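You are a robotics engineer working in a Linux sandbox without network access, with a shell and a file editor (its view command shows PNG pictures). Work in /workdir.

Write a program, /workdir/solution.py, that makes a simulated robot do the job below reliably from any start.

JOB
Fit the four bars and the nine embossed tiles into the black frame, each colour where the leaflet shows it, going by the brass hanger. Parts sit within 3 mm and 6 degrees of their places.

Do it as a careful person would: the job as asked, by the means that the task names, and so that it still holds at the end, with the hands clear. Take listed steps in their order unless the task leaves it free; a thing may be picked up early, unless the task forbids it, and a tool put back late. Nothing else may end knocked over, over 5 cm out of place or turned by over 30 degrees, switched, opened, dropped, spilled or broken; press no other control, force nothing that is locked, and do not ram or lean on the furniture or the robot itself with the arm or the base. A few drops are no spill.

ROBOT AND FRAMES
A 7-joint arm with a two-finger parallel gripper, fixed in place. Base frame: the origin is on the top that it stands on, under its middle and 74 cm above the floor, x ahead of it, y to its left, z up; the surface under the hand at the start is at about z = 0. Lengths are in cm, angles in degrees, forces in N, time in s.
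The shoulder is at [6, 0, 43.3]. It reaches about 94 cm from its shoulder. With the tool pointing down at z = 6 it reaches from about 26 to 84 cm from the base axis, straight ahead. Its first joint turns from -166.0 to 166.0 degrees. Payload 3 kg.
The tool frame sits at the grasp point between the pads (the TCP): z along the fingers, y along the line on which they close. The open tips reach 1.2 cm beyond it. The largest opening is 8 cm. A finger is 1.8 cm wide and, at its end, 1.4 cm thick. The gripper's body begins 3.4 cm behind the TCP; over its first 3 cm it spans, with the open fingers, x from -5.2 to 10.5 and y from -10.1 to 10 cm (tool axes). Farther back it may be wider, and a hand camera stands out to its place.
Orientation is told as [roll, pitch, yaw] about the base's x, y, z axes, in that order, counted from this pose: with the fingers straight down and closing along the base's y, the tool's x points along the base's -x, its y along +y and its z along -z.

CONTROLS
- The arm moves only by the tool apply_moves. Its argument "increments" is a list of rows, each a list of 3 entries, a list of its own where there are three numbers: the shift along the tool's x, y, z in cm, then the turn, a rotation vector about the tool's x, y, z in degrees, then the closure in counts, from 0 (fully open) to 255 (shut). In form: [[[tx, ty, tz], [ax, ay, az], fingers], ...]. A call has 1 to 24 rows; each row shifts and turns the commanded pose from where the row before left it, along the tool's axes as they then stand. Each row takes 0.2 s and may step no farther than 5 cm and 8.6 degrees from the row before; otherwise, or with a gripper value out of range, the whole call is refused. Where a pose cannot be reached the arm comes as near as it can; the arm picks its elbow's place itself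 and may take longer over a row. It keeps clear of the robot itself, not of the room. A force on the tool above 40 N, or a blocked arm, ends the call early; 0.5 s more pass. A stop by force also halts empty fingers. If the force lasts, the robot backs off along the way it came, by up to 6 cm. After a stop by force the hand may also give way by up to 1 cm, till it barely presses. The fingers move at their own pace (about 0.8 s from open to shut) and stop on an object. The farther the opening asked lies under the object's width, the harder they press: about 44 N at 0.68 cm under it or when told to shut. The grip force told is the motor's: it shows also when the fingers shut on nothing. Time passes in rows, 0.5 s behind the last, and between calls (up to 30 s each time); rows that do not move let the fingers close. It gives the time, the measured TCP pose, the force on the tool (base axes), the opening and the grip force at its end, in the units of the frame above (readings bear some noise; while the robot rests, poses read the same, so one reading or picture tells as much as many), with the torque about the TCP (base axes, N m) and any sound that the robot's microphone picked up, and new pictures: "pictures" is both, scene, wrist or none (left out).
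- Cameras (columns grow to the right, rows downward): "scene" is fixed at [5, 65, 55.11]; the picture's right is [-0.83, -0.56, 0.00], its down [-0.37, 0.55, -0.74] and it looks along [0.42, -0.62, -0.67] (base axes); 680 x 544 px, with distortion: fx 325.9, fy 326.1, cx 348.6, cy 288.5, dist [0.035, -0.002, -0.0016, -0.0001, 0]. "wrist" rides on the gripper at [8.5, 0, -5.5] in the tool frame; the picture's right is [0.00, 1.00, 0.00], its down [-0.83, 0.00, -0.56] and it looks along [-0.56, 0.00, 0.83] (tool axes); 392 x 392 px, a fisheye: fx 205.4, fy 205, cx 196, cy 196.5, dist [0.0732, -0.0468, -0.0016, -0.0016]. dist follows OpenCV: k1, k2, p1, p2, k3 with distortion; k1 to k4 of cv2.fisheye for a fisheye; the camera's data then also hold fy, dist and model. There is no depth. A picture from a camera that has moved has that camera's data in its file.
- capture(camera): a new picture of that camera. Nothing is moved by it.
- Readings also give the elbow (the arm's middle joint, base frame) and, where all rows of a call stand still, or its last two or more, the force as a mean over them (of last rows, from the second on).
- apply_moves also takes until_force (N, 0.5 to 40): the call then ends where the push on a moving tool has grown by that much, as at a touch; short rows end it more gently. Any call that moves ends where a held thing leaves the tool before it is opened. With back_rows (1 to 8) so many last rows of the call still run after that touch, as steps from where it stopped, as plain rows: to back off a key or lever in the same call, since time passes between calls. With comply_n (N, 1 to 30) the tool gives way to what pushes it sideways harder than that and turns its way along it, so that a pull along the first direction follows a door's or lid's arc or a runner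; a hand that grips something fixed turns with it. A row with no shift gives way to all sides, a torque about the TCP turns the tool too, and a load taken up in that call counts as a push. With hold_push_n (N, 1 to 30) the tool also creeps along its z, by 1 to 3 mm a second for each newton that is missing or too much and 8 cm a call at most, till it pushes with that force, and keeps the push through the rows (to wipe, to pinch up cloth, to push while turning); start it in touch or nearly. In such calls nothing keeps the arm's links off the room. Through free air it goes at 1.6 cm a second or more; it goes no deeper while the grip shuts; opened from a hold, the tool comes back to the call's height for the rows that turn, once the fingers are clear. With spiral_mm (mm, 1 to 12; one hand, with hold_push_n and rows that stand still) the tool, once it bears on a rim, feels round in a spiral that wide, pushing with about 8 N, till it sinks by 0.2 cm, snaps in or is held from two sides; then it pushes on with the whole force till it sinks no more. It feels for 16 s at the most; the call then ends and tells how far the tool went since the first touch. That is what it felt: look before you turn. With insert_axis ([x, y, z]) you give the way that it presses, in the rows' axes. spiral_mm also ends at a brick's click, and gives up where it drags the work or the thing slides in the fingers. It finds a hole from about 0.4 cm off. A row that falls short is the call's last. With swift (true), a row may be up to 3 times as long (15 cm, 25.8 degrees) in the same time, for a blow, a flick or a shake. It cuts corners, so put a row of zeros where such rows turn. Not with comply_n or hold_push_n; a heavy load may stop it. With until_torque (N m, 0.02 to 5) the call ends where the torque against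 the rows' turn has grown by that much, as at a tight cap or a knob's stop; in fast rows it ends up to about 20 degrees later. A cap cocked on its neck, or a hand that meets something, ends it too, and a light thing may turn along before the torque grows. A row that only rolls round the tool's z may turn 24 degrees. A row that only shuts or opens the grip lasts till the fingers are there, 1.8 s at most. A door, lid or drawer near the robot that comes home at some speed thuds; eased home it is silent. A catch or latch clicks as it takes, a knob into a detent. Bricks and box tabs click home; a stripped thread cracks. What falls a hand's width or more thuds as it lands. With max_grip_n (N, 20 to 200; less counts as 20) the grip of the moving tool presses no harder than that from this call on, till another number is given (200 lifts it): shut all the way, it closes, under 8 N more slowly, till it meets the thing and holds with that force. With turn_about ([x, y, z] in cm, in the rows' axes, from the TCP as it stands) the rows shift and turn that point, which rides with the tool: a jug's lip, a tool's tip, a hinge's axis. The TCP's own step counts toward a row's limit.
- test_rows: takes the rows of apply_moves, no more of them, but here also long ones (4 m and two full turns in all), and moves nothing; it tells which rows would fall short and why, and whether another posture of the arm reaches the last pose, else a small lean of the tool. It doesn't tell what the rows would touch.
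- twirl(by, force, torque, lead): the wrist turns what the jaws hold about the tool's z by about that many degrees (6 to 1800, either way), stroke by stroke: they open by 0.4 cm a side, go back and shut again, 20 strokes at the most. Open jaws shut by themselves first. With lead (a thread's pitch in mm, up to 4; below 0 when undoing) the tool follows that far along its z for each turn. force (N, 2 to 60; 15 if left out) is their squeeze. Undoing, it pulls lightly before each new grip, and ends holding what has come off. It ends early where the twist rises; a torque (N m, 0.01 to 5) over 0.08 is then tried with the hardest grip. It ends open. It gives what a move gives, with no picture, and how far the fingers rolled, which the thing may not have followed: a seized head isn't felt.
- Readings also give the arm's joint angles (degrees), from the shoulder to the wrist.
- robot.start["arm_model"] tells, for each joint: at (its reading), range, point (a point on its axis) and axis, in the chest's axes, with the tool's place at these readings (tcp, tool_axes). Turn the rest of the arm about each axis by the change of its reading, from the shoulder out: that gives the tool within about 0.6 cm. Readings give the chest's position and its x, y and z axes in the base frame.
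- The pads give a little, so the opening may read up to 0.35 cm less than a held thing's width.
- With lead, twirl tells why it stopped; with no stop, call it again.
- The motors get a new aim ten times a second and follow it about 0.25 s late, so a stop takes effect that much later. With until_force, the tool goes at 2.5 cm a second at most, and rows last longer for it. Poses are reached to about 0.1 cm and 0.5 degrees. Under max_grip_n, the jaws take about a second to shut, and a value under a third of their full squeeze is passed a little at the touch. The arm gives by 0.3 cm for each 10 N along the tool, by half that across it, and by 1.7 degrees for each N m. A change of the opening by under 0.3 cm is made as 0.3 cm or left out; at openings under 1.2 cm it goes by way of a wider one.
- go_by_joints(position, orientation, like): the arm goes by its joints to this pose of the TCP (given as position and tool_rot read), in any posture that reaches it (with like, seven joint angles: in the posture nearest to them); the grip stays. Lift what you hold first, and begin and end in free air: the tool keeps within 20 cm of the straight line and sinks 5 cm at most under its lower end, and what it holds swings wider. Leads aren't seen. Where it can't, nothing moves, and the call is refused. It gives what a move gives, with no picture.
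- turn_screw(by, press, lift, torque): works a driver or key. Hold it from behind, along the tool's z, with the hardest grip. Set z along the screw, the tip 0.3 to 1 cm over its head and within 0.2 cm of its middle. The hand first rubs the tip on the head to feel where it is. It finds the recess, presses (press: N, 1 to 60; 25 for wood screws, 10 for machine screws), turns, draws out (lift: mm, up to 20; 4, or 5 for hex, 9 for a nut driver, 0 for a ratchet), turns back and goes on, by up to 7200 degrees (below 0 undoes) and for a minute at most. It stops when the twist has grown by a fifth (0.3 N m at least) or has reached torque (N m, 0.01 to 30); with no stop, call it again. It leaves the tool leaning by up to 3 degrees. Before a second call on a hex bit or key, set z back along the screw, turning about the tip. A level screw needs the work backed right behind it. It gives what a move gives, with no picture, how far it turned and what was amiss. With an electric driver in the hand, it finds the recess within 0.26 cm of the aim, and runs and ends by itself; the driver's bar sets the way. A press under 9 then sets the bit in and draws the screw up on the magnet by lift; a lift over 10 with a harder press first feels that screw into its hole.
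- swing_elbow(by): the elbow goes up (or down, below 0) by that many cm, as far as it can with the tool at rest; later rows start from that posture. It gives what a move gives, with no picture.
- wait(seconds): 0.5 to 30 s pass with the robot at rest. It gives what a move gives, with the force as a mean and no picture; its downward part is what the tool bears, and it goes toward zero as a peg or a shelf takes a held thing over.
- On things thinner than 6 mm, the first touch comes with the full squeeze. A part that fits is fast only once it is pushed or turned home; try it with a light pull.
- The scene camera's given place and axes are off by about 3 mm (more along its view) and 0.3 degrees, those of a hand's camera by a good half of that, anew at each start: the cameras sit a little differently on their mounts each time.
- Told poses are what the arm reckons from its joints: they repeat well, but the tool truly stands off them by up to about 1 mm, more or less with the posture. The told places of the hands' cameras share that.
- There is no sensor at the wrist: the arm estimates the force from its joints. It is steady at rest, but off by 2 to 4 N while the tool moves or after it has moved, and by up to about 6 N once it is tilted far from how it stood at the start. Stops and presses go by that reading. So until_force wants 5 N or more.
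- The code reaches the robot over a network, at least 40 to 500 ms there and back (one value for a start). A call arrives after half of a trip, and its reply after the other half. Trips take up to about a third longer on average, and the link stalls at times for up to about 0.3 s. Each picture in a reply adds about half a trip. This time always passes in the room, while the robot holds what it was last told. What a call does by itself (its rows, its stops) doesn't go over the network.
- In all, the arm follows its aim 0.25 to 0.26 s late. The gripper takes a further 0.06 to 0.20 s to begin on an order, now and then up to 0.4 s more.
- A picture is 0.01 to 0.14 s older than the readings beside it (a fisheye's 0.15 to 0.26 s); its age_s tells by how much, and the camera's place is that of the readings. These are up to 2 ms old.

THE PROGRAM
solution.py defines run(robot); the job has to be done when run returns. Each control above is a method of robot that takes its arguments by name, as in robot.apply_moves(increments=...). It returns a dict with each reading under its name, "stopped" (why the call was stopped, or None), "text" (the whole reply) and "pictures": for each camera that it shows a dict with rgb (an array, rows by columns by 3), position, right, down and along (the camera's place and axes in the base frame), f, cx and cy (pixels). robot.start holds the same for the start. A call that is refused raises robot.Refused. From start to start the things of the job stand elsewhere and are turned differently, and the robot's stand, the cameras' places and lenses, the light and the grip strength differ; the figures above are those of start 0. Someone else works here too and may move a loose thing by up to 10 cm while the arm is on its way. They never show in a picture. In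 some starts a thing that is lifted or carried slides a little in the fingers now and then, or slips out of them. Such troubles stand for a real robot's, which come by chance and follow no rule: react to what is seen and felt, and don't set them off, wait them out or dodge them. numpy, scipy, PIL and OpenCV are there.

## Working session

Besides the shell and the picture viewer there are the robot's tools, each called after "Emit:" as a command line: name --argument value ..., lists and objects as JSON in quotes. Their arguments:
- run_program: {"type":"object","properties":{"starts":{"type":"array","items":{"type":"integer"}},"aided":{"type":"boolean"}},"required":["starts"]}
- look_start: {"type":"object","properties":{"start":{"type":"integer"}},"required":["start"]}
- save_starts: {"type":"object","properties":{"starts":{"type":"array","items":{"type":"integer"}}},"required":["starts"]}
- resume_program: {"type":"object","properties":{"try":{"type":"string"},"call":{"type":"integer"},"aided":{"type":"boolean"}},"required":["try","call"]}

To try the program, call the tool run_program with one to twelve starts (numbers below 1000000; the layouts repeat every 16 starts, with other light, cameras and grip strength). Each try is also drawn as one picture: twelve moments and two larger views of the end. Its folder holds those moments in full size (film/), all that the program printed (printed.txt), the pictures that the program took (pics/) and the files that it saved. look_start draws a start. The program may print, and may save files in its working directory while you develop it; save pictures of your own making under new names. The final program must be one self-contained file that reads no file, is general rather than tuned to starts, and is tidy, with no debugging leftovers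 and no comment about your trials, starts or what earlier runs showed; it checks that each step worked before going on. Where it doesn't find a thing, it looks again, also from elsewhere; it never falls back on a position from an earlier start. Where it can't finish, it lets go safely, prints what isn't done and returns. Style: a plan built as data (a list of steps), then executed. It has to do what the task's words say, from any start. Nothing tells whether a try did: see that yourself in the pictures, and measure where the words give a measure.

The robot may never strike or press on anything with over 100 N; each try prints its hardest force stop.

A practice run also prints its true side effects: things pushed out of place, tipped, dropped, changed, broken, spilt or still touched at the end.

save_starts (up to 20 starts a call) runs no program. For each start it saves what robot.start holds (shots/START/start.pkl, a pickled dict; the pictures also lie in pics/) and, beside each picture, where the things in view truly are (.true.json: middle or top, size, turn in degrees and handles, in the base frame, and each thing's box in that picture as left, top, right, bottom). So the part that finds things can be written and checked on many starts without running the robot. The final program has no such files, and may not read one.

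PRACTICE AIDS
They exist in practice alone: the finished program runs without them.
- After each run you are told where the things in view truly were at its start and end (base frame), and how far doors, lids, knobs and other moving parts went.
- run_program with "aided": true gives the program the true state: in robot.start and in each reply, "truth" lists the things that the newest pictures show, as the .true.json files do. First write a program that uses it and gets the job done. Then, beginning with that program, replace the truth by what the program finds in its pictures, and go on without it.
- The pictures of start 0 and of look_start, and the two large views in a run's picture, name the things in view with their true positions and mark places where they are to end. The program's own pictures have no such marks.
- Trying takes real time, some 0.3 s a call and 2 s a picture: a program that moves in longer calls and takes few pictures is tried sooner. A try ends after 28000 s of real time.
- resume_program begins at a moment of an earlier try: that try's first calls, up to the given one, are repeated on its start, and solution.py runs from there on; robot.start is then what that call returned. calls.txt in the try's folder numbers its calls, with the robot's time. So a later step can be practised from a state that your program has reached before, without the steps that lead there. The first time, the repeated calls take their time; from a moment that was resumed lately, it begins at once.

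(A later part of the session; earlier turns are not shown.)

View /workdir/runs/045_start102/film.png

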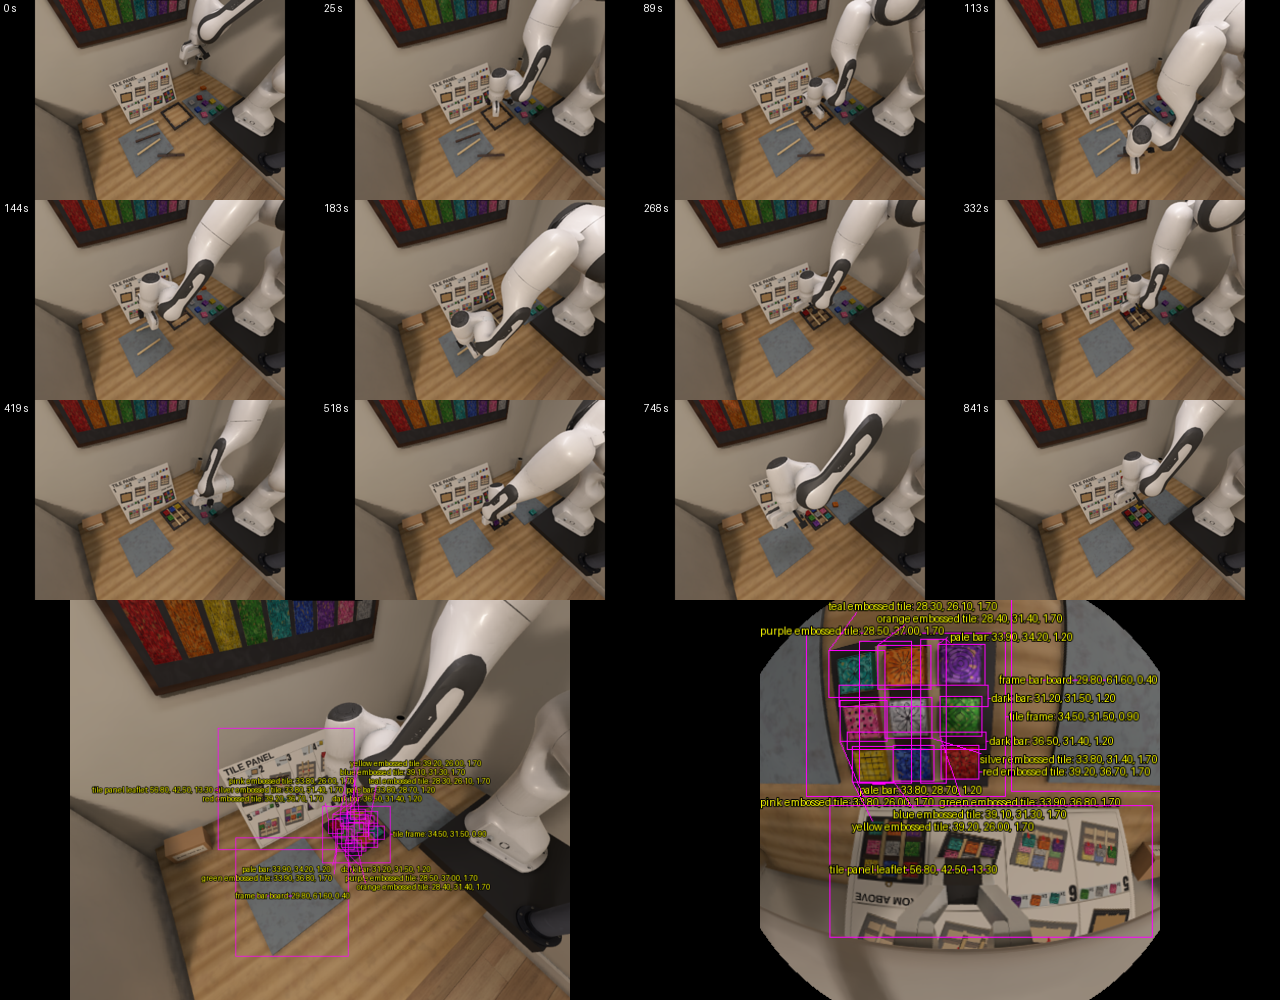

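```bash
cd /workdir && cat meas.py | head -60; ls runs/045_start102/pics | head; ls runs/045_start102/pics | wc -l; ls runs/045_start102/pics | tail -5
```

```text
from cam import *
from scipy.optimize import least_squares
from scipy.ndimage import map_coordinates
def frame_geom(o, i, h, sw, sd, sp):
    inner = []
    for k in range(4):
        c, s = np.cos(k*np.pi/2), np.sin(k*np.pi/2)
        pts = [(i,-i),(i,-sp-sw/2),(i+sd,-sp-sw/2),(i+sd,-sp+sw/2),(i,-sp+sw/2),(i,sp-sw/2),(i+sd,sp-sw/2),(i+sd,sp+sw/2),(i,sp+sw/2)]
        inner += [(c*x-s*y, s*x+c*y) for x,y in pts]
    outer = [(o,-o),(o,o),(-o,o),(-o,-o)]
    E = []
    for poly in (outer, inner):
        for a,b in zip(poly, poly[1:]+poly[:1]):
            E += [((*a,0),(*b,0)), ((*a,h),(*b,h)), ((*a,0),(*a,h))]
    B = []
    for k in range(4):
        c, s = np.cos(k*np.pi/2), np.sin(k*np.pi/2)
        for x0,x1,y0,y1 in [(i+sd,o,-o,o),(i,o,-o,-sp-sw/2),(i,o,-sp+sw/2,sp-sw/2),(i,o,sp+sw/2,o)]:
            p = np.array([(c*x0-s*y0, s*x0+c*y0),(c*x1-s*y1, s*x1+c*y1)])
            B.append([(*p.min(0),0),(*p.max(0),h)])
    return np.array(E,float), np.array(B,float)
def first_hit(o, D, B):
    inv = 1/np.where(np.abs(D)<1e-9,1e-9,D)
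    t0 = (B[None,:,0]-o)*inv[:,None]; t1 = (B[None,:,1]-o)*inv[:,None]
    lo = np.minimum(t0,t1).max(-1); hi = np.maximum(t0,t1).min(-1)
    return np.where((lo<hi)&(hi>0), lo, np.inf).min(1)
GAMMA=[1]
def Rz(a): return Rot.from_euler('z',a).as_matrix()
def fit(views, geom, g0, pose0, free_d=True, iters=(6,4,3,2,2), show=None, ymax=245):
    x = np.r_[pose0, g0, np.zeros(6), np.zeros(3*len(views))]; ng=len(g0)
    E0,_ = geom(*g0); idx=[];fr=[]
    for k,(a,b) in enumerate(E0):
        L=np.linalg.norm(b-a); n=max(1,int(L/0.25))
        for t in np.linspace(0.25/L,1-0.25/L,n): idx.append(k); fr.append(t)
    idx=np.array(idx); fr=np.array(fr)[:,None]
    def pts(x,vi):
        E,B = geom(*x[4:4+ng]); P = E[idx,0]*(1-fr)+E[idx,1]*fr; T=E[idx,1]-E[idx,0]; T/=np.linalg.norm(T,axis=1)[:,None]
        R=Rz(x[3]); off=x[:3]+x[10+ng+3*vi:13+ng+3*vi]
        return P@R.T+off, T@R.T, B, R, off
    for reach in iters:
        obs=[]
        for vi,v in enumerate(views):
            d=x[4+ng:10+ng]; P,T,B,R,off=pts(x,vi)
            uv=v.proj(P,d); t=v.proj(P+0.01*T,d)-uv; t/=np.linalg.norm(t,axis=1)[:,None]; n=np.c_[-t[:,1],t[:,0]]
            c=v.c+d[:3]@v.A; o=(c-off)@R; D=(P-c)@R; L=np.linalg.norm(D,axis=1)
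            vis=first_hit(o,D/L[:,None],B)>L-0.05
            side=np.cross(T@R,D); side/=np.linalg.norm(side,axis=1)[:,None]
            hs=[np.isfinite(first_hit(o,D+side*(k*L/205)[:,None],B)) for k in (-3,-.3,.3,3)]
            sil=(hs[0]==hs[1])&(hs[2]==hs[3])&(hs[1]!=hs[2])
            ok=vis&sil&(uv>8).all(1)&(uv[:,0]<384)&(uv[:,1]<ymax)&(np.linalg.norm(uv-196,axis=1)<205)
            s=np.arange(-reach-1,reach+1.01,.25); G=uv[ok,None]+s[None,:,None]*n[ok,None]
            im=255*(v.rgb/255.)**GAMMA[0]
            pr=np.stack([map_coordinates(im[...,ch],[G[...,1],G[...,0]],order=3) for ch in range(3)],-1)
            g=np.linalg.norm(pr[:,8:]-pr[:,:-8],axis=-1); ss=s[4:-4]
            k=np.clip(g.argmax(1),1,len(ss)-2); r=np.arange(len(k))
            a,b,cc=g[r,k-1],g[r,k],g[r,k+1]; sub=np.clip(0.5*(a-cc)/np.minimum(a-2*b+cc,-1e-6),-1,1)
            e=uv[ok]+(ss[k]+.25*sub)[:,None]*n[ok]; good=(b>20/GAMMA[0]**2)&(k>1)&(k<len(ss)-2)
            obs.append((np.flatnonzero(ok)[good],e[good],n[ok][good]))
        def res(x):
            out=[]
000_scene.json
000_scene.png
000_wrist.json
000_wrist.png
002_wrist.json
002_wrist.png
003_wrist.json
003_wrist.png
005_wrist.json
005_wrist.png
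154
464_wrist.png
467_wrist.json
467_wrist.png
470_wrist.json
470_wrist.png
```

Emit:
run_program --starts '[112,113,114,115,116,117,118,119,120,121,122,123]' --aided false

```text
start 112: the program ran to its end; ended at 565 s after 354 calls; force stops 0; side effects: none; picture: runs/046_start112/film.png
truly, at the start (base frame, cm): tile frame middle [31.1, 17.7, 0.9], turned -88.0 degrees; dark bar middle [20.9, 40.7, 1.4], turned -80.0 degrees; dark bar middle [30.2, 50.1, 1.4], turned -83.0 degrees; pale bar middle [25.3, 45.9, 1.4], turned 104.0 degrees; pale bar middle [40.8, 47.2, 1.4], turned 114.0 degrees; purple embossed tile middle [33.0, -6.9, 1.9], turned -56.0 degrees; orange embossed tile middle [42.0, -14.3, 1.9], turned 14.0 degrees; teal embossed tile middle [21.1, -6.0, 1.9], turned -88.0 degrees; green embossed tile middle [21.4, -13.6, 1.9], turned -88.0 degrees; silver embossed tile middle [37.5, 3.6, 1.9], turned -177.0 degrees; pink embossed tile middle [20.9, 1.6, 1.9], turned -88.0 degrees; red embossed tile middle [40.5, -5.4, 1.9], turned 147.0 degrees; blue embossed tile middle [28.5, 1.8, 1.9], turned -88.0 degrees; yellow embossed tile middle [31.4, -20.2, 1.8], turned -121.0 degrees; tile panel leaflet middle [57.6, 20.2, 13.3], turned -88.0 degrees; inked tile board middle [29.7, -6.7, 0.4], turned -88.0 degrees
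truly, at the end (base frame, cm): tile frame middle [31.3, 18.0, 0.9], turned -90.0 degrees; dark bar middle [33.4, 18.0, 1.2], turned -90.0 degrees; dark bar middle [28.0, 18.1, 1.2], turned -90.0 degrees; pale bar middle [30.7, 20.8, 1.2], turned 0.0 degrees; pale bar middle [30.7, 15.3, 1.2], turned 180.0 degrees; purple embossed tile middle [25.3, 23.5, 1.7], turned 0.0 degrees; orange embossed tile middle [25.2, 18.1, 1.7], turned 180.0 degrees; teal embossed tile middle [25.2, 12.6, 1.7], turned -90.0 degrees; green embossed tile middle [30.6, 23.4, 1.7], turned -90.0 degrees; silver embossed tile middle [30.6, 18.1, 1.7], turned -179.0 degrees; pink embossed tile middle [30.7, 12.6, 1.7], turned -91.0 degrees; red embossed tile middle [36.0, 23.3, 1.7], turned 180.0 degrees; blue embossed tile middle [36.0, 17.9, 1.7], turned 0.0 degrees; yellow embossed tile middle [36.0, 12.6, 1.7], turned -90.0 degrees; tile panel leaflet middle [57.6, 20.2, 13.3], turned -88.0 degrees; inked tile board middle [29.7, -6.7, 0.4], turned -88.0 degrees
Trouble at 'fit the teal tile': the teal tile can't be reached
All four bars and nine tiles sit in the frame.

start 113: the program ran to its end; ended at 499 s after 334 calls; force stops 0; side effects: none; picture: runs/046_start113/film.png
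truly, at the start (base frame, cm): tile frame middle [30.5, 23.4, 0.9], turned -89.0 degrees; dark bar middle [17.7, 49.9, 1.4], turned -50.0 degrees; dark bar middle [31.7, 51.9, 1.4], turned -94.0 degrees; pale bar middle [26.7, 52.2, 1.4], turned -94.0 degrees; pale bar middle [41.0, 43.1, 1.4], turned -74.0 degrees; purple embossed tile middle [26.5, -1.8, 1.9], turned -99.0 degrees; orange embossed tile middle [35.2, -6.3, 1.9], turned 160.0 degrees; teal embossed tile middle [19.0, -0.6, 1.9], turned -99.0 degrees; green embossed tile middle [17.8, -8.1, 1.9], turned -99.0 degrees; silver embossed tile middle [38.8, 7.3, 1.9], turned -28.0 degrees; pink embossed tile middle [20.3, 6.9, 1.9], turned -99.0 degrees; red embossed tile middle [40.8, -0.4, 1.9], turned 133.0 degrees; blue embossed tile middle [27.8, 5.7, 1.9], turned -99.0 degrees; yellow embossed tile middle [25.8, -14.5, 1.9], turned -118.0 degrees; frame bar board middle [30.3, 53.0, 0.4], turned -94.0 degrees; tile panel leaflet middle [55.9, 28.1, 13.3], turned -89.0 degrees
truly, at the end (base frame, cm): tile frame middle [29.6, 23.0, 0.9], turned -89.0 degrees; dark bar middle [26.2, 23.0, 1.2], turned -89.0 degrees; dark bar middle [31.6, 23.1, 1.2], turned -89.0 degrees; pale bar middle [29.0, 20.4, 1.2], turned -179.0 degrees; pale bar middle [28.9, 25.7, 1.2], turned -179.0 degrees; purple embossed tile middle [23.4, 28.2, 1.7], turned -89.0 degrees; orange embossed tile middle [23.5, 23.0, 1.7], turned -179.0 degrees; teal embossed tile middle [23.5, 17.5, 1.7], turned -89.0 degrees; green embossed tile middle [28.7, 28.3, 1.7], turned -89.0 degrees; silver embossed tile middle [28.8, 23.0, 1.7], turned 1.0 degrees; pink embossed tile middle [29.0, 17.6, 1.7], turned -88.0 degrees; red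 embossed tile middle [34.3, 28.5, 1.7], turned -179.0 degrees; blue embossed tile middle [34.2, 23.1, 1.7], turned 1.0 degrees; yellow embossed tile middle [34.5, 17.8, 1.7], turned -89.0 degrees; tile panel leaflet middle [55.9, 28.1, 13.3], turned -89.0 degrees; frame bar board middle [30.3, 53.0, 0.4], turned -94.0 degrees
All four bars and nine tiles sit in the frame.

start 114: the program ran to its end; ended at 618 s after 329 calls; force stops 0; side effects: none; picture: runs/046_start114/film.png
truly, at the start (base frame, cm): tile frame middle [33.4, 30.8, 0.9], turned -82.0 degrees; dark bar middle [13.0, 60.2, 1.1], turned -133.0 degrees; dark bar middle [31.4, 59.8, 1.4], turned -90.0 degrees; pale bar middle [25.6, 64.3, 1.4], turned 81.0 degrees; pale bar middle [35.9, 53.4, 1.4], turned 75.0 degrees; purple embossed tile middle [27.4, 3.1, 1.9], turned -53.0 degrees; orange embossed tile middle [42.0, -5.8, 1.7], turned 3.0 degrees; teal embossed tile middle [21.1, 6.2, 1.9], turned -98.0 degrees; green embossed tile middle [20.1, -1.4, 1.9], turned -98.0 degrees; silver embossed tile middle [41.6, 13.9, 1.9], turned -63.0 degrees; pink embossed tile middle [22.1, 13.7, 1.9], turned -98.0 degrees; red embossed tile middle [39.8, 2.0, 1.9], turned -127.0 degrees; blue embossed tile middle [30.2, 14.6, 1.9], turned 131.0 degrees; yellow embossed tile middle [26.4, -5.0, 1.9], turned 89.0 degrees; tile panel leaflet middle [56.3, 40.1, 13.3], turned -89.0 degrees; inked tile board middle [29.5, 4.0, 0.4], turned -98.0 degrees
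truly, at the end (base frame, cm): tile frame middle [33.2, 30.2, 0.9], turned -82.0 degrees; dark bar middle [29.9, 29.7, 1.2], turned -82.0 degrees; dark bar middle [35.2, 30.4, 1.2], turned -82.0 degrees; pale bar middle [33.0, 27.4, 1.2], turned 8.0 degrees; pale bar middle [32.2, 32.7, 1.2], turned 8.0 degrees; purple embossed tile middle [26.4, 34.6, 1.7], turned 8.0 degrees; orange embossed tile middle [27.2, 29.2, 1.7], turned 98.0 degrees; teal embossed tile middle [27.9, 23.9, 1.7], turned -82.0 degrees; green embossed tile middle [31.7, 35.3, 1.7], turned -82.0 degrees; silver embossed tile middle [32.5, 30.0, 1.7], turned 9.0 degrees; pink embossed tile middle [33.3, 24.7, 1.7], turned -82.0 degrees; red embossed tile middle [37.0, 36.0, 1.7], turned -82.0 degrees; blue embossed tile middle [37.8, 30.8, 1.7], turned -172.0 degrees; yellow embossed tile middle [38.6, 25.5, 1.7], turned 99.0 degrees; tile panel leaflet middle [56.3, 40.1, 13.3], turned -89.0 degrees; inked tile board middle [29.5, 4.0, 0.4], turned -98.0 degrees
All four bars and nine tiles sit in the frame.

start 115: the program ran to its end; ended at 613 s after 385 calls; force stops 0; side effects: none; picture: runs/046_start115/film.png
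truly, at the start (base frame, cm): tile frame middle [29.1, 26.2, 0.9], turned -90.0 degrees; dark bar middle [17.3, 46.2, 1.4], turned -89.0 degrees; dark bar middle [29.3, 50.8, 1.4], turned 77.0 degrees; pale bar middle [25.3, 51.7, 1.4], turned -98.0 degrees; pale bar middle [41.4, 54.1, 1.4], turned -57.0 degrees; purple embossed tile middle [31.2, -2.1, 1.9], turned -134.0 degrees; orange embossed tile middle [39.4, -9.7, 1.9], turned 90.0 degrees; teal embossed tile middle [20.7, -0.6, 1.9], turned -87.0 degrees; green embossed tile middle [23.5, -14.9, 1.8], turned 76.0 degrees; silver embossed tile middle [37.4, 10.3, 1.9], turned -34.0 degrees; pink embossed tile middle [20.4, 7.0, 1.9], turned -87.0 degrees; red embossed tile middle [38.9, 1.6, 1.9], turned 118.0 degrees; blue embossed tile middle [28.3, 9.6, 1.9], turned 140.0 degrees; yellow embossed tile middle [31.8, -12.8, 1.9], turned 143.0 degrees; frame bar board middle [28.9, 52.3, 0.4], turned -98.0 degrees
truly, at the end (base frame, cm): tile frame middle [29.2, 25.9, 0.9], turned -90.0 degrees; dark bar middle [31.2, 25.9, 1.2], turned -90.0 degrees; dark bar middle [25.8, 25.9, 1.2], turned 90.0 degrees; pale bar middle [28.5, 28.6, 1.2], turned -180.0 degrees; pale bar middle [28.5, 23.2, 1.2], turned 0.0 degrees; purple embossed tile middle [23.0, 31.2, 1.7], turned -90.0 degrees; orange embossed tile middle [23.1, 25.8, 1.7], turned -180.0 degrees; teal embossed tile middle [23.1, 20.4, 1.7], turned -89.0 degrees; green embossed tile middle [28.4, 31.2, 1.7], turned 90.0 degrees; silver embossed tile middle [28.5, 25.8, 1.7], turned 0.0 degrees; pink embossed tile middle [28.6, 20.5, 1.7], turned -89.0 degrees; red embossed tile middle [34.0, 31.3, 1.7], turned -180.0 degrees; blue embossed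 tile middle [33.8, 25.8, 1.7], turned -180.0 degrees; yellow embossed tile middle [33.9, 20.5, 1.7], turned -179.0 degrees; tile panel leaflet middle [55.2, 21.8, 13.3], turned -89.0 degrees; frame bar board middle [28.9, 52.3, 0.4], turned -98.0 degrees
Trouble at 'fit the first pale bar': stopped in row 3: the held thing left the tool; the commanded pose is now the measured one
All four bars and nine tiles sit in the frame.

start 116: the program ran to its end; ended at 1077 s after 545 calls; force stops 0; side effects: none; picture: runs/046_start116/film.png
truly, at the start (base frame, cm): tile frame middle [31.6, 19.4, 0.9], turned -80.0 degrees; dark bar middle [18.0, 44.4, 1.4], turned 55.0 degrees; dark bar middle [31.8, 47.8, 1.4], turned 90.0 degrees; pale bar middle [25.6, 46.2, 1.4], turned -92.0 degrees; pale bar middle [40.6, 39.7, 1.4], turned 80.0 degrees; purple embossed tile middle [25.9, -4.9, 1.9], turned -16.0 degrees; orange embossed tile middle [42.9, -15.1, 1.6], turned 56.0 degrees; teal embossed tile middle [19.5, -6.6, 1.9], turned -89.0 degrees; green embossed tile middle [19.7, -14.2, 1.9], turned -89.0 degrees; silver embossed tile middle [42.0, -1.6, 1.7], turned -93.0 degrees; pink embossed tile middle [19.4, 1.0, 1.9], turned -89.0 degrees; red embossed tile middle [34.7, -6.2, 1.9], turned -89.0 degrees; blue embossed tile middle [28.2, 4.7, 1.9], turned 176.0 degrees; yellow embossed tile middle [28.6, -18.9, 1.9], turned 121.0 degrees; tile panel leaflet middle [55.9, 19.8, 13.3], turned -93.0 degrees; inked tile board middle [28.2, -7.4, 0.4], turned -89.0 degrees
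truly, at the end (base frame, cm): tile frame middle [31.7, 19.3, 0.9], turned -79.0 degrees; dark bar middle [28.4, 18.6, 1.2], turned 101.0 degrees; dark bar middle [33.7, 19.6, 1.2], turned 101.0 degrees; pale bar middle [31.6, 16.5, 1.2], turned -169.0 degrees; pale bar middle [30.5, 21.8, 1.2], turned 11.0 degrees; purple embossed tile middle [24.8, 23.4, 1.7], turned 10.0 degrees; orange embossed tile middle [25.7, 18.0, 1.7], turned 101.0 degrees; teal embossed tile middle [26.7, 12.7, 1.7], turned -79.0 degrees; green embossed tile middle [29.9, 24.3, 1.7], turned 11.0 degrees; silver embossed tile middle [31.2, 19.1, 1.7], turned 11.0 degrees; pink embossed tile middle [32.1, 13.8, 1.7], turned -79.0 degrees; red embossed tile middle [35.3, 25.5, 1.7], turned 11.0 degrees; blue embossed tile middle [36.3, 20.1, 1.7], turned 101.0 degrees; yellow embossed tile middle [37.4, 14.9, 1.7], turned -169.0 degrees; tile panel leaflet middle [55.9, 19.8, 13.3], turned -93.0 degrees; frame bar board middle [29.2, 47.0, 0.4], turned -92.0 degrees
Trouble at 'fit the first pale bar': stopped in row 2: the held thing left the tool; the commanded pose is now the measured one
Trouble at 'fit the first pale bar': the pale bar does not go in
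Trouble at 'fit the red tile': the fingers missed the red tile
Trouble at 'fit the red tile': stopped in row 4: the held thing left the tool; the commanded pose is now the measured one
Trouble at 'fit the green tile': stopped in row 3: the held thing left the tool; the commanded pose is now the measured one
All four bars and nine tiles sit in the frame.

start 117: the program ran to its end; ended at 548 s after 325 calls; force stops 0; side effects: none; picture: runs/046_start117/film.png
truly, at the start (base frame, cm): tile frame middle [28.6, 35.6, 0.9], turned -97.0 degrees; dark bar middle [21.1, 56.3, 1.4], turned -82.0 degrees; dark bar middle [32.3, 61.9, 1.4], turned -85.0 degrees; pale bar middle [27.4, 61.5, 1.4], turned -85.0 degrees; pale bar middle [35.8, 51.6, 1.4], turned -176.0 degrees; purple embossed tile middle [28.0, 7.5, 1.9], turned -90.0 degrees; orange embossed tile middle [35.9, -7.4, 1.7], turned 81.0 degrees; teal embossed tile middle [20.4, 7.5, 1.9], turned -90.0 degrees; green embossed tile middle [20.4, -0.1, 1.9], turned -90.0 degrees; silver embossed tile middle [35.7, 19.4, 1.9], turned 91.0 degrees; pink embossed tile middle [20.4, 15.1, 1.9], turned -90.0 degrees; red embossed tile middle [40.1, 3.8, 1.9], turned -163.0 degrees; blue embossed tile middle [26.5, 20.2, 1.7], turned 116.0 degrees; yellow embossed tile middle [28.0, -0.1, 1.9], turned -90.0 degrees; craft foil roll middle [63.0, -18.0, 7.5], turned 90.0 degrees; inked tile board middle [29.0, 6.5, 0.4], turned -90.0 degrees
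truly, at the end (base frame, cm): tile frame middle [28.1, 35.0, 0.9], turned -96.0 degrees; dark bar middle [30.2, 34.7, 1.2], turned -96.0 degrees; dark bar middle [24.8, 35.4, 1.2], turned -97.0 degrees; pale bar middle [27.2, 32.3, 1.2], turned 174.0 degrees; pale bar middle [27.8, 37.7, 1.2], turned 173.0 degrees; purple embossed tile middle [22.7, 41.0, 1.7], turned -97.0 degrees; orange embossed tile middle [22.1, 35.6, 1.7], turned 173.0 degrees; teal embossed tile middle [21.5, 30.3, 1.7], turned -97.0 degrees; green embossed tile middle [28.1, 40.3, 1.7], turned -97.0 degrees; silver embossed tile middle [27.5, 35.0, 1.7], turned 83.0 degrees; pink embossed tile middle [26.8, 29.7, 1.7], turned -96.0 degrees; red embossed tile middle [33.5, 39.7, 1.7], turned -96.0 degrees; blue embossed tile middle [32.8, 34.4, 1.7], turned 84.0 degrees; yellow embossed tile middle [32.2, 29.1, 1.7], turned -6.0 degrees; tile panel leaflet middle [57.9, 42.3, 13.3], turned -91.0 degrees; inked tile board middle [29.0, 6.5, 0.4], turned -90.0 degrees
All four bars and nine tiles sit in the frame.

start 118: the program ran to its end; ended at 601 s after 364 calls; force stops 0; side effects: none; picture: runs/046_start118/film.png
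truly, at the start (base frame, cm): tile frame middle [35.0, 31.8, 0.9], turned -91.0 degrees; dark bar middle [14.6, 52.7, 1.1], turned -123.0 degrees; dark bar middle [32.0, 58.2, 1.4], turned -104.0 degrees; pale bar middle [26.3, 60.6, 1.4], turned -90.0 degrees; pale bar middle [38.7, 54.4, 1.4], turned -99.0 degrees; purple embossed tile middle [29.5, 6.6, 1.9], turned 6.0 degrees; orange embossed tile middle [42.4, -5.4, 1.6], turned 74.0 degrees; teal embossed tile middle [20.3, 8.7, 1.9], turned -94.0 degrees; green embossed tile middle [19.8, 1.1, 1.9], turned -94.0 degrees; silver embossed tile middle [36.0, 15.4, 1.9], turned -94.0 degrees; pink embossed tile middle [22.4, 15.7, 1.9], turned -25.0 degrees; red embossed tile middle [36.1, 6.1, 1.9], turned 148.0 degrees; blue embossed tile middle [28.4, 15.8, 1.9], turned -94.0 degrees; yellow embossed tile middle [27.4, 0.7, 1.9], turned -94.0 degrees; frame bar board middle [29.8, 61.6, 0.4], turned -90.0 degrees; tile panel leaflet middle [56.8, 42.4, 13.3], turned -92.0 degrees
truly, at the end (base frame, cm): tile frame middle [33.9, 32.0, 0.9], turned -92.0 degrees; dark bar middle [30.5, 32.1, 1.2], turned -92.0 degrees; dark bar middle [35.9, 32.0, 1.2], turned -92.0 degrees; pale bar middle [33.2, 29.3, 1.2], turned 178.0 degrees; pale bar middle [33.3, 34.7, 1.2], turned 178.0 degrees; purple embossed tile middle [28.0, 37.5, 1.7], turned -1.0 degrees; orange embossed tile middle [27.7, 32.1, 1.7], turned 179.0 degrees; teal embossed tile middle [27.6, 26.8, 1.7], turned -91.0 degrees; green embossed tile middle [33.3, 37.4, 1.7], turned -92.0 degrees; silver embossed tile middle [33.3, 32.0, 1.7], turned -93.0 degrees; pink embossed tile middle [33.0, 26.6, 1.7], turned -1.0 degrees; red embossed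 tile middle [38.8, 37.2, 1.7], turned 178.0 degrees; blue embossed tile middle [38.5, 31.8, 1.7], turned -92.0 degrees; yellow embossed tile middle [38.4, 26.6, 1.7], turned -2.0 degrees; tile panel leaflet middle [56.8, 42.4, 13.3], turned -92.0 degrees; frame bar board middle [29.8, 61.6, 0.4], turned -90.0 degrees
Trouble at 'fit the green tile': the green tile is not where it was
All four bars and nine tiles sit in the frame.

start 119: the program ran to its end; ended at 551 s after 333 calls; force stops 0; side effects: none; picture: runs/046_start119/film.png
truly, at the start (base frame, cm): tile frame middle [28.8, 34.5, 0.9], turned -83.0 degrees; dark bar middle [18.0, 57.2, 1.4], turned -53.0 degrees; dark bar middle [29.4, 62.8, 1.4], turned -79.0 degrees; pale bar middle [28.4, 54.6, 1.4], turned 101.0 degrees; pale bar middle [34.7, 69.2, 1.4], turned 77.0 degrees; purple embossed tile middle [28.2, 10.9, 1.9], turned 31.0 degrees; orange embossed tile middle [42.3, -1.0, 1.7], turned -72.0 degrees; teal embossed tile middle [21.3, 10.4, 1.9], turned -99.0 degrees; green embossed tile middle [20.2, 2.9, 1.9], turned -99.0 degrees; silver embossed tile middle [42.2, 18.8, 1.9], turned 89.0 degrees; pink embossed tile middle [22.5, 17.9, 1.9], turned -99.0 degrees; red embossed tile middle [39.3, 13.0, 1.9], turned -162.0 degrees; blue embossed tile middle [30.0, 18.3, 1.9], turned 123.0 degrees; yellow embossed tile middle [28.9, -1.1, 1.9], turned 29.0 degrees; frame bar board middle [27.7, 63.5, 0.4], turned -79.0 degrees; inked tile board middle [29.7, 8.1, 0.4], turned -99.0 degrees
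truly, at the end (base frame, cm): tile frame middle [28.3, 33.9, 0.9], turned -85.0 degrees; dark bar middle [30.4, 34.1, 1.2], turned -85.0 degrees; dark bar middle [25.0, 33.6, 1.2], turned -85.0 degrees; pale bar middle [27.4, 36.5, 1.2], turned 5.0 degrees; pale bar middle [27.9, 31.1, 1.2], turned 5.0 degrees; purple embossed tile middle [21.8, 38.7, 1.7], turned 4.0 degrees; orange embossed tile middle [22.3, 33.3, 1.7], turned 5.0 degrees; teal embossed tile middle [22.7, 27.9, 1.7], turned -84.0 degrees; green embossed tile middle [27.2, 39.2, 1.7], turned -87.0 degrees; silver embossed tile middle [27.6, 33.9, 1.7], turned 95.0 degrees; pink embossed tile middle [28.1, 28.4, 1.7], turned -85.0 degrees; red embossed tile middle [32.5, 39.6, 1.7], turned -85.0 degrees; blue embossed tile middle [33.0, 34.3, 1.7], turned 95.0 degrees; yellow embossed tile middle [33.5, 29.0, 1.7], turned 95.0 degrees; tile panel leaflet middle [58.5, 39.1, 13.3], turned -90.0 degrees; frame bar board middle [27.7, 63.5, 0.4], turned -79.0 degrees
All four bars and nine tiles sit in the frame.

start 120: the program ran to its end; ended at 737 s after 428 calls; force stops 0; side effects: none; picture: runs/046_start120/film.png
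truly, at the start (base frame, cm): tile frame middle [33.0, 35.3, 0.9], turned -89.0 degrees; dark bar middle [13.4, 55.9, 1.1], turned 54.0 degrees; dark bar middle [30.5, 62.4, 1.4], turned -93.0 degrees; pale bar middle [25.5, 62.7, 1.4], turned -93.0 degrees; pale bar middle [35.9, 54.6, 1.4], turned 97.0 degrees; purple embossed tile middle [28.4, 7.0, 1.9], turned -89.0 degrees; orange embossed tile middle [43.0, -6.0, 1.8], turned -109.0 degrees; teal embossed tile middle [20.8, 6.9, 1.9], turned -89.0 degrees; green embossed tile middle [20.9, -0.7, 1.9], turned -89.0 degrees; silver embossed tile middle [36.4, 13.3, 1.9], turned -175.0 degrees; pink embossed tile middle [20.7, 14.5, 1.9], turned -89.0 degrees; red embossed tile middle [37.8, 7.0, 1.9], turned 146.0 degrees; blue embossed tile middle [33.6, 20.2, 1.6], turned 90.0 degrees; yellow embossed tile middle [34.9, -4.9, 1.9], turned -50.0 degrees; tile panel leaflet middle [58.1, 36.3, 13.3], turned -90.0 degrees; frame bar board middle [29.1, 63.5, 0.4], turned -93.0 degrees
truly, at the end (base frame, cm): tile frame middle [33.9, 34.8, 0.9], turned -88.0 degrees; dark bar middle [30.6, 34.6, 1.2], turned 92.0 degrees; dark bar middle [36.0, 34.9, 1.2], turned -87.0 degrees; pale bar middle [33.4, 32.0, 1.2], turned -178.0 degrees; pale bar middle [33.1, 37.5, 1.2], turned 2.0 degrees; purple embossed tile middle [27.6, 39.9, 1.7], turned -88.0 degrees; orange embossed tile middle [27.8, 34.4, 1.7], turned -88.0 degrees; teal embossed tile middle [28.0, 29.1, 1.7], turned -88.0 degrees; green embossed tile middle [33.0, 40.1, 1.7], turned -88.0 degrees; silver embossed tile middle [33.3, 34.7, 1.7], turned -178.0 degrees; pink embossed tile middle [33.5, 29.4, 1.7], turned -88.0 degrees; red embossed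 tile middle [38.3, 40.3, 1.7], turned -177.0 degrees; blue embossed tile middle [38.6, 34.9, 1.7], turned 93.0 degrees; yellow embossed tile middle [38.8, 29.5, 1.7], turned 3.0 degrees; tile panel leaflet middle [58.1, 36.3, 13.3], turned -90.0 degrees; frame bar board middle [29.1, 63.5, 0.4], turned -93.0 degrees
Trouble at 'fit the teal tile': the teal tile does not go in
All four bars and nine tiles sit in the frame.

start 121: the program ran to its end; ended at 604 s after 363 calls; force stops 0; side effects: none; picture: runs/046_start121/film.png
truly, at the start (base frame, cm): tile frame middle [30.0, 34.6, 0.9], turned -5.0 degrees; dark bar middle [19.6, 54.6, 1.4], turned 108.0 degrees; dark bar middle [29.6, 61.3, 1.4], turned -81.0 degrees; pale bar middle [24.7, 60.5, 1.4], turned -81.0 degrees; pale bar middle [40.1, 65.4, 1.4], turned -150.0 degrees; purple embossed tile middle [31.5, 8.6, 1.9], turned -94.0 degrees; orange embossed tile middle [42.9, -1.0, 1.7], turned -93.0 degrees; teal embossed tile middle [20.4, 7.5, 1.9], turned -90.0 degrees; green embossed tile middle [21.7, -5.3, 1.9], turned -97.0 degrees; silver embossed tile middle [35.6, 15.1, 1.9], turned -90.0 degrees; pink embossed tile middle [20.4, 15.1, 1.9], turned -90.0 degrees; red embossed tile middle [42.6, 7.5, 1.8], turned -125.0 degrees; blue embossed tile middle [27.1, 16.9, 1.9], turned 30.0 degrees; yellow embossed tile middle [30.6, -6.2, 1.9], turned 138.0 degrees; tile panel leaflet middle [57.4, 37.3, 13.3], turned -93.0 degrees; inked tile board middle [29.0, 6.5, 0.4], turned -90.0 degrees
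truly, at the end (base frame, cm): tile frame middle [30.3, 34.7, 0.9], turned -4.0 degrees; dark bar middle [30.4, 36.8, 1.2], turned 176.0 degrees; dark bar middle [30.0, 31.4, 1.2], turned 176.0 degrees; pale bar middle [27.5, 34.3, 1.2], turned -94.0 degrees; pale bar middle [32.9, 33.9, 1.2], turned -94.0 degrees; purple embossed tile middle [24.4, 29.0, 1.7], turned -94.0 degrees; orange embossed tile middle [29.8, 28.7, 1.7], turned -5.0 degrees; teal embossed tile middle [35.2, 28.3, 1.7], turned -5.0 degrees; green embossed tile middle [24.8, 34.4, 1.7], turned -5.0 degrees; silver embossed tile middle [30.1, 34.0, 1.7], turned -94.0 degrees; pink embossed tile middle [35.7, 33.6, 1.7], turned 176.0 degrees; red embossed tile middle [25.2, 39.8, 1.7], turned -95.0 degrees; blue embossed tile middle [30.5, 39.4, 1.7], turned 86.0 degrees; yellow embossed tile middle [35.9, 39.0, 1.7], turned 176.0 degrees; tile panel leaflet middle [57.4, 37.3, 13.3], turned -93.0 degrees; frame bar board middle [28.0, 62.1, 0.4], turned -81.0 degrees
All four bars and nine tiles sit in the frame.

start 122: the program ran to its end; ended at 657 s after 342 calls; force stops 0; side effects: none; picture: runs/046_start122/film.png
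truly, at the start (base frame, cm): tile frame middle [31.2, 21.4, 0.9], turned -108.0 degrees; dark bar middle [15.5, 45.4, 1.3], turned -148.0 degrees; dark bar middle [31.8, 45.8, 1.4], turned 82.0 degrees; pale bar middle [26.1, 51.7, 1.4], turned -92.0 degrees; pale bar middle [36.1, 51.2, 1.4], turned -92.0 degrees; purple embossed tile middle [27.0, -3.0, 1.9], turned -95.0 degrees; orange embossed tile middle [41.2, -14.1, 1.8], turned 149.0 degrees; teal embossed tile middle [19.6, -4.0, 1.9], turned -94.0 degrees; green embossed tile middle [19.0, -11.6, 1.9], turned -94.0 degrees; silver embossed tile middle [36.9, 5.5, 1.9], turned -140.0 degrees; pink embossed tile middle [20.2, 3.6, 1.9], turned -94.0 degrees; red embossed tile middle [42.3, -4.0, 1.6], turned 95.0 degrees; blue embossed tile middle [27.7, 3.0, 1.9], turned -94.0 degrees; yellow embossed tile middle [26.8, -9.0, 1.9], turned -122.0 degrees; tile panel leaflet middle [56.5, 22.6, 13.3], turned -92.0 degrees; frame bar board middle [29.6, 52.5, 0.4], turned -92.0 degrees
truly, at the end (base frame, cm): tile frame middle [31.1, 21.4, 0.9], turned -109.0 degrees; dark bar middle [28.0, 22.4, 1.2], turned -109.0 degrees; dark bar middle [33.0, 20.7, 1.2], turned 71.0 degrees; pale bar middle [29.6, 19.0, 1.2], turned 161.0 degrees; pale bar middle [31.4, 24.2, 1.2], turned -19.0 degrees; purple embossed tile middle [27.0, 28.4, 1.7], turned -109.0 degrees; orange embossed tile middle [25.4, 23.2, 1.7], turned -110.0 degrees; teal embossed tile middle [23.5, 18.2, 1.7], turned -109.0 degrees; green embossed tile middle [32.2, 26.7, 1.7], turned 72.0 degrees; silver embossed tile middle [30.4, 21.6, 1.7], turned -109.0 degrees; pink embossed tile middle [28.7, 16.5, 1.7], turned -109.0 degrees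; red embossed tile middle [37.2, 25.0, 1.7], turned 162.0 degrees; blue embossed tile middle [35.5, 19.8, 1.7], turned -19.0 degrees; yellow embossed tile middle [33.8, 14.8, 1.7], turned -108.0 degrees; tile panel leaflet middle [56.5, 22.6, 13.3], turned -92.0 degrees; frame bar board middle [29.6, 52.5, 0.4], turned -92.0 degrees
All four bars and nine tiles sit in the frame.

start 123: the program ran to its end; ended at 622 s after 389 calls; force stops 0; side effects: none; picture: runs/046_start123/film.png
truly, at the start (base frame, cm): tile frame middle [34.3, 14.7, 0.9], turned -88.0 degrees; dark bar middle [16.6, 31.5, 1.3], turned -140.0 degrees; dark bar middle [31.1, 43.0, 1.4], turned -86.0 degrees; pale bar middle [26.1, 42.7, 1.4], turned -86.0 degrees; pale bar middle [38.5, 47.1, 1.4], turned 116.0 degrees; purple embossed tile middle [31.5, -10.3, 1.9], turned -6.0 degrees; orange embossed tile middle [37.5, -24.4, 1.9], turned 78.0 degrees; teal embossed tile middle [23.8, -10.5, 1.9], turned 97.0 degrees; green embossed tile middle [20.8, -19.6, 1.9], turned -92.0 degrees; silver embossed tile middle [40.5, 0.6, 1.6], turned -70.0 degrees; pink embossed tile middle [21.3, -4.4, 1.9], turned -92.0 degrees; red embossed tile middle [43.5, -11.6, 1.7], turned 168.0 degrees; blue embossed tile middle [28.9, -4.7, 1.9], turned -92.0 degrees; yellow embossed tile middle [26.5, -23.0, 1.9], turned 180.0 degrees; tile panel leaflet middle [58.3, 13.2, 13.3], turned -90.0 degrees; inked tile board middle [29.6, -13.3, 0.4], turned -92.0 degrees
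truly, at the end (base frame, cm): tile frame middle [34.0, 14.0, 0.9], turned -86.0 degrees; dark bar middle [36.0, 14.1, 1.2], turned 94.0 degrees; dark bar middle [30.7, 13.7, 1.2], turned -86.0 degrees; pale bar middle [33.1, 16.6, 1.2], turned -176.0 degrees; pale bar middle [33.5, 11.2, 1.2], turned 4.0 degrees; purple embossed tile middle [27.6, 19.0, 1.7], turned 94.0 degrees; orange embossed tile middle [27.9, 13.4, 1.7], turned -176.0 degrees; teal embossed tile middle [28.3, 8.1, 1.7], turned 94.0 degrees; green embossed tile middle [32.9, 19.2, 1.7], turned -86.0 degrees; silver embossed tile middle [33.4, 14.0, 1.7], turned -86.0 degrees; pink embossed tile middle [33.6, 8.5, 1.7], turned -86.0 degrees; red embossed tile middle [38.3, 19.7, 1.7], turned -176.0 degrees; blue embossed tile middle [38.7, 14.2, 1.7], turned 4.0 degrees; yellow embossed tile middle [39.0, 8.9, 1.7], turned -86.0 degrees; tile panel leaflet middle [58.3, 13.2, 13.3], turned -90.0 degrees; frame bar board middle [29.5, 43.9, 0.4], turned -86.0 degrees
Trouble at 'fit the orange tile': stopped in row 5: the held thing left the tool; the commanded pose is now the measured one
Trouble at 'fit the orange tile': the orange tile is not where it was
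All four bars and nine tiles sit in the frame.
```

```bash
cd /workdir && cat > check046.py <<'EOF'
import numpy as np
# frame; dark, dark, pale, pale; purple, orange, teal, green, silver, pink, red, blue, yellow  (x y yaw), as told by run_program
D = {
112:"31.3 18.0 -90; 33.4 18.0 -90; 28.0 18.1 -90; 30.7 20.8 0; 30.7 15.3 180; 25.3 23.5 0; 25.2 18.1 180; 25.2 12.6 -90; 30.6 23.4 -90; 30.6 18.1 -179; 30.7 12.6 -91; 36.0 23.3 180; 36.0 17.9 0; 36.0 12.6 -90",
113:"29.6 23.0 -89; 26.2 23.0 -89; 31.6 23.1 -89; 29.0 20.4 -179; 28.9 25.7 -179; 23.4 28.2 -89; 23.5 23.0 -179; 23.5 17.5 -89; 28.7 28.3 -89; 28.8 23.0 1; 29.0 17.6 -88; 34.3 28.5 -179; 34.2 23.1 1; 34.5 17.8 -89",
114:"33.2 30.2 -82; 29.9 29.7 -82; 35.2 30.4 -82; 33.0 27.4 8; 32.2 32.7 8; 26.4 34.6 8; 27.2 29.2 98; 27.9 23.9 -82; 31.7 35.3 -82; 32.5 30.0 9; 33.3 24.7 -82; 37.0 36.0 -82; 37.8 30.8 -172; 38.6 25.5 99",
115:"29.2 25.9 -90; 31.2 25.9 -90; 25.8 25.9 90; 28.5 28.6 -180; 28.5 23.2 0; 23.0 31.2 -90; 23.1 25.8 -180; 23.1 20.4 -89; 28.4 31.2 90; 28.5 25.8 0; 28.6 20.5 -89; 34.0 31.3 -180; 33.8 25.8 -180; 33.9 20.5 -179",
116:"31.7 19.3 -79; 28.4 18.6 101; 33.7 19.6 101; 31.6 16.5 -169; 30.5 21.8 11; 24.8 23.4 10; 25.7 18.0 101; 26.7 12.7 -79; 29.9 24.3 11; 31.2 19.1 11; 32.1 13.8 -79; 35.3 25.5 11; 36.3 20.1 101; 37.4 14.9 -169",
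117:"28.1 35.0 -96; 30.2 34.7 -96; 24.8 35.4 -97; 27.2 32.3 174; 27.8 37.7 173; 22.7 41.0 -97; 22.1 35.6 173; 21.5 30.3 -97; 28.1 40.3 -97; 27.5 35.0 83; 26.8 29.7 -96; 33.5 39.7 -96; 32.8 34.4 84; 32.2 29.1 -6",
118:"33.9 32.0 -92; 30.5 32.1 -92; 35.9 32.0 -92; 33.2 29.3 178; 33.3 34.7 178; 28.0 37.5 -1; 27.7 32.1 179; 27.6 26.8 -91; 33.3 37.4 -92; 33.3 32.0 -93; 33.0 26.6 -1; 38.8 37.2 178; 38.5 31.8 -92; 38.4 26.6 -2",
119:"28.3 33.9 -85; 30.4 34.1 -85; 25.0 33.6 -85; 27.4 36.5 5; 27.9 31.1 5; 21.8 38.7 4; 22.3 33.3 5; 22.7 27.9 -84; 27.2 39.2 -87; 27.6 33.9 95; 28.1 28.4 -85; 32.5 39.6 -85; 33.0 34.3 95; 33.5 29.0 95",
120:"33.9 34.8 -88; 30.6 34.6 92; 36.0 34.9 -87; 33.4 32.0 -178; 33.1 37.5 2; 27.6 39.9 -88; 27.8 34.4 -88; 28.0 29.1 -88; 33.0 40.1 -88; 33.3 34.7 -178; 33.5 29.4 -88; 38.3 40.3 -177; 38.6 34.9 93; 38.8 29.5 3",
121:"30.3 34.7 -4; 30.4 36.8 176; 30.0 31.4 176; 27.5 34.3 -94; 32.9 33.9 -94; 24.4 29.0 -94; 29.8 28.7 -5; 35.2 28.3 -5; 24.8 34.4 -5; 30.1 34.0 -94; 35.7 33.6 176; 25.2 39.8 -95; 30.5 39.4 86; 35.9 39.0 176",
122:"31.1 21.4 -109; 28.0 22.4 -109; 33.0 20.7 71; 29.6 19.0 161; 31.4 24.2 -19; 27.0 28.4 -109; 25.4 23.2 -110; 23.5 18.2 -109; 32.2 26.7 72; 30.4 21.6 -109; 28.7 16.5 -109; 37.2 25.0 162; 35.5 19.8 -19; 33.8 14.8 -108",
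123:"34.0 14.0 -86; 36.0 14.1 94; 30.7 13.7 -86; 33.1 16.6 -176; 33.5 11.2 4; 27.6 19.0 94; 27.9 13.4 -176; 28.3 8.1 94; 32.9 19.2 -86; 33.4 14.0 -86; 33.6 8.5 -86; 38.3 19.7 -176; 38.7 14.2 4; 39.0 8.9 -86",
}
start = {112:(31.1,17.7,-88),113:(30.5,23.4,-89),114:(33.4,30.8,-82),115:(29.1,26.2,-90),116:(31.6,19.4,-80),117:(28.6,35.6,-97),118:(35.0,31.8,-91),119:(28.8,34.5,-83),120:(33.0,35.3,-89),121:(30.0,34.6,-5),122:(31.2,21.4,-108),123:(34.3,14.7,-88)}
cells = [(-1,-1),(0,-1),(1,-1),(-1,0),(0,0),(1,0),(-1,1),(0,1),(1,1)]
for s,t in D.items():
    a = np.array([[float(v) for v in p.split()] for p in t.split(';')])
    f = a[0]; y = np.radians(f[2]); R = np.array([[np.cos(y),-np.sin(y)],[np.sin(y),np.cos(y)]])
    loc = (a[1:,:2]-f[:2])@R + (0,0.65)     # the frame's box includes the hanger
    want = [(0,2.7*np.sign(p[1])) for p in loc[:2]]+[(2.7*np.sign(p[0]),0) for p in loc[2:4]]+[(5.4*i,5.4*j) for i,j in cells]
    e = np.linalg.norm(loc-want,axis=1)*10
    ang = np.abs((a[1:,2]-f[2]+45)%90-45)
    print(s,'bars %.1f mm, tiles %.1f mm, turn %.0f deg; frame moved %.1f cm, %.0f deg'%(e[:4].max(),e[4:].max(),ang.max(),np.hypot(*(f[:2]-start[s][:2])),abs(f[2]-start[s][2])))
EOF
python3 check046.py; md5sum solution.py
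```

```text
112 bars 1.1 mm, tiles 1.1 mm, turn 1 deg; frame moved 0.4 cm, 2 deg
113 bars 1.1 mm, tiles 1.8 mm, turn 1 deg; frame moved 1.0 cm, 0 deg
114 bars 0.9 mm, tiles 2.6 mm, turn 1 deg; frame moved 0.6 cm, 0 deg
115 bars 0.5 mm, tiles 1.8 mm, turn 1 deg; frame moved 0.3 cm, 0 deg
116 bars 0.9 mm, tiles 2.2 mm, turn 1 deg; frame moved 0.1 cm, 1 deg
117 bars 1.1 mm, tiles 2.1 mm, turn 1 deg; frame moved 0.8 cm, 1 deg
118 bars 0.9 mm, tiles 1.9 mm, turn 1 deg; frame moved 1.1 cm, 1 deg
119 bars 0.6 mm, tiles 1.1 mm, turn 2 deg; frame moved 0.8 cm, 2 deg
120 bars 1.0 mm, tiles 2.0 mm, turn 1 deg; frame moved 1.0 cm, 1 deg
121 bars 0.9 mm, tiles 1.6 mm, turn 1 deg; frame moved 0.3 cm, 1 deg
122 bars 1.1 mm, tiles 1.7 mm, turn 1 deg; frame moved 0.1 cm, 1 deg
123 bars 0.8 mm, tiles 1.9 mm, turn 0 deg; frame moved 0.8 cm, 2 deg
e8381ccaf3bfab05dbe920484e8ca206  solution.py
```

View /workdir/runs/046_start116/film.png

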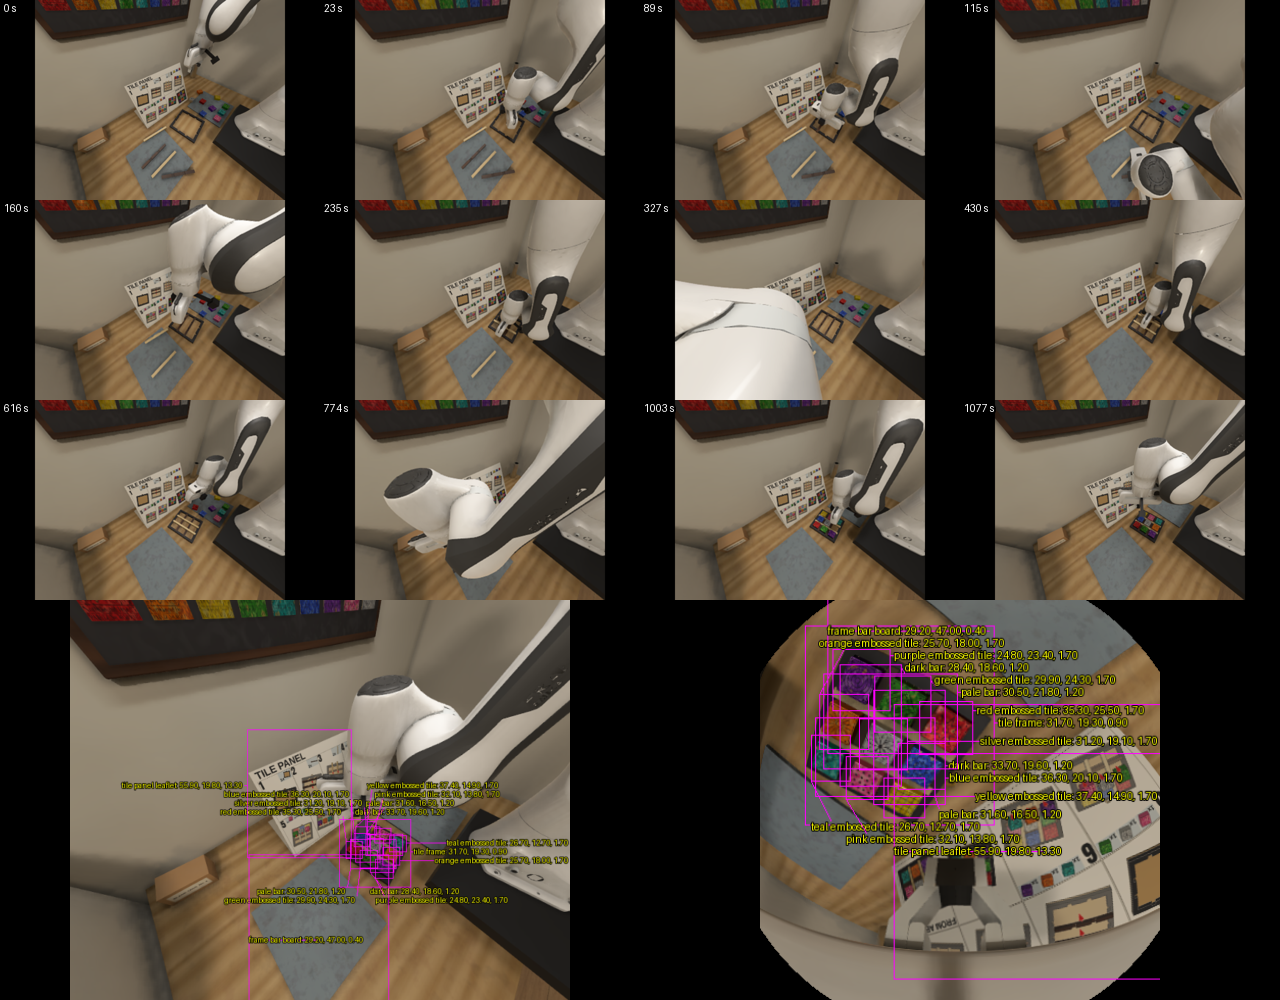

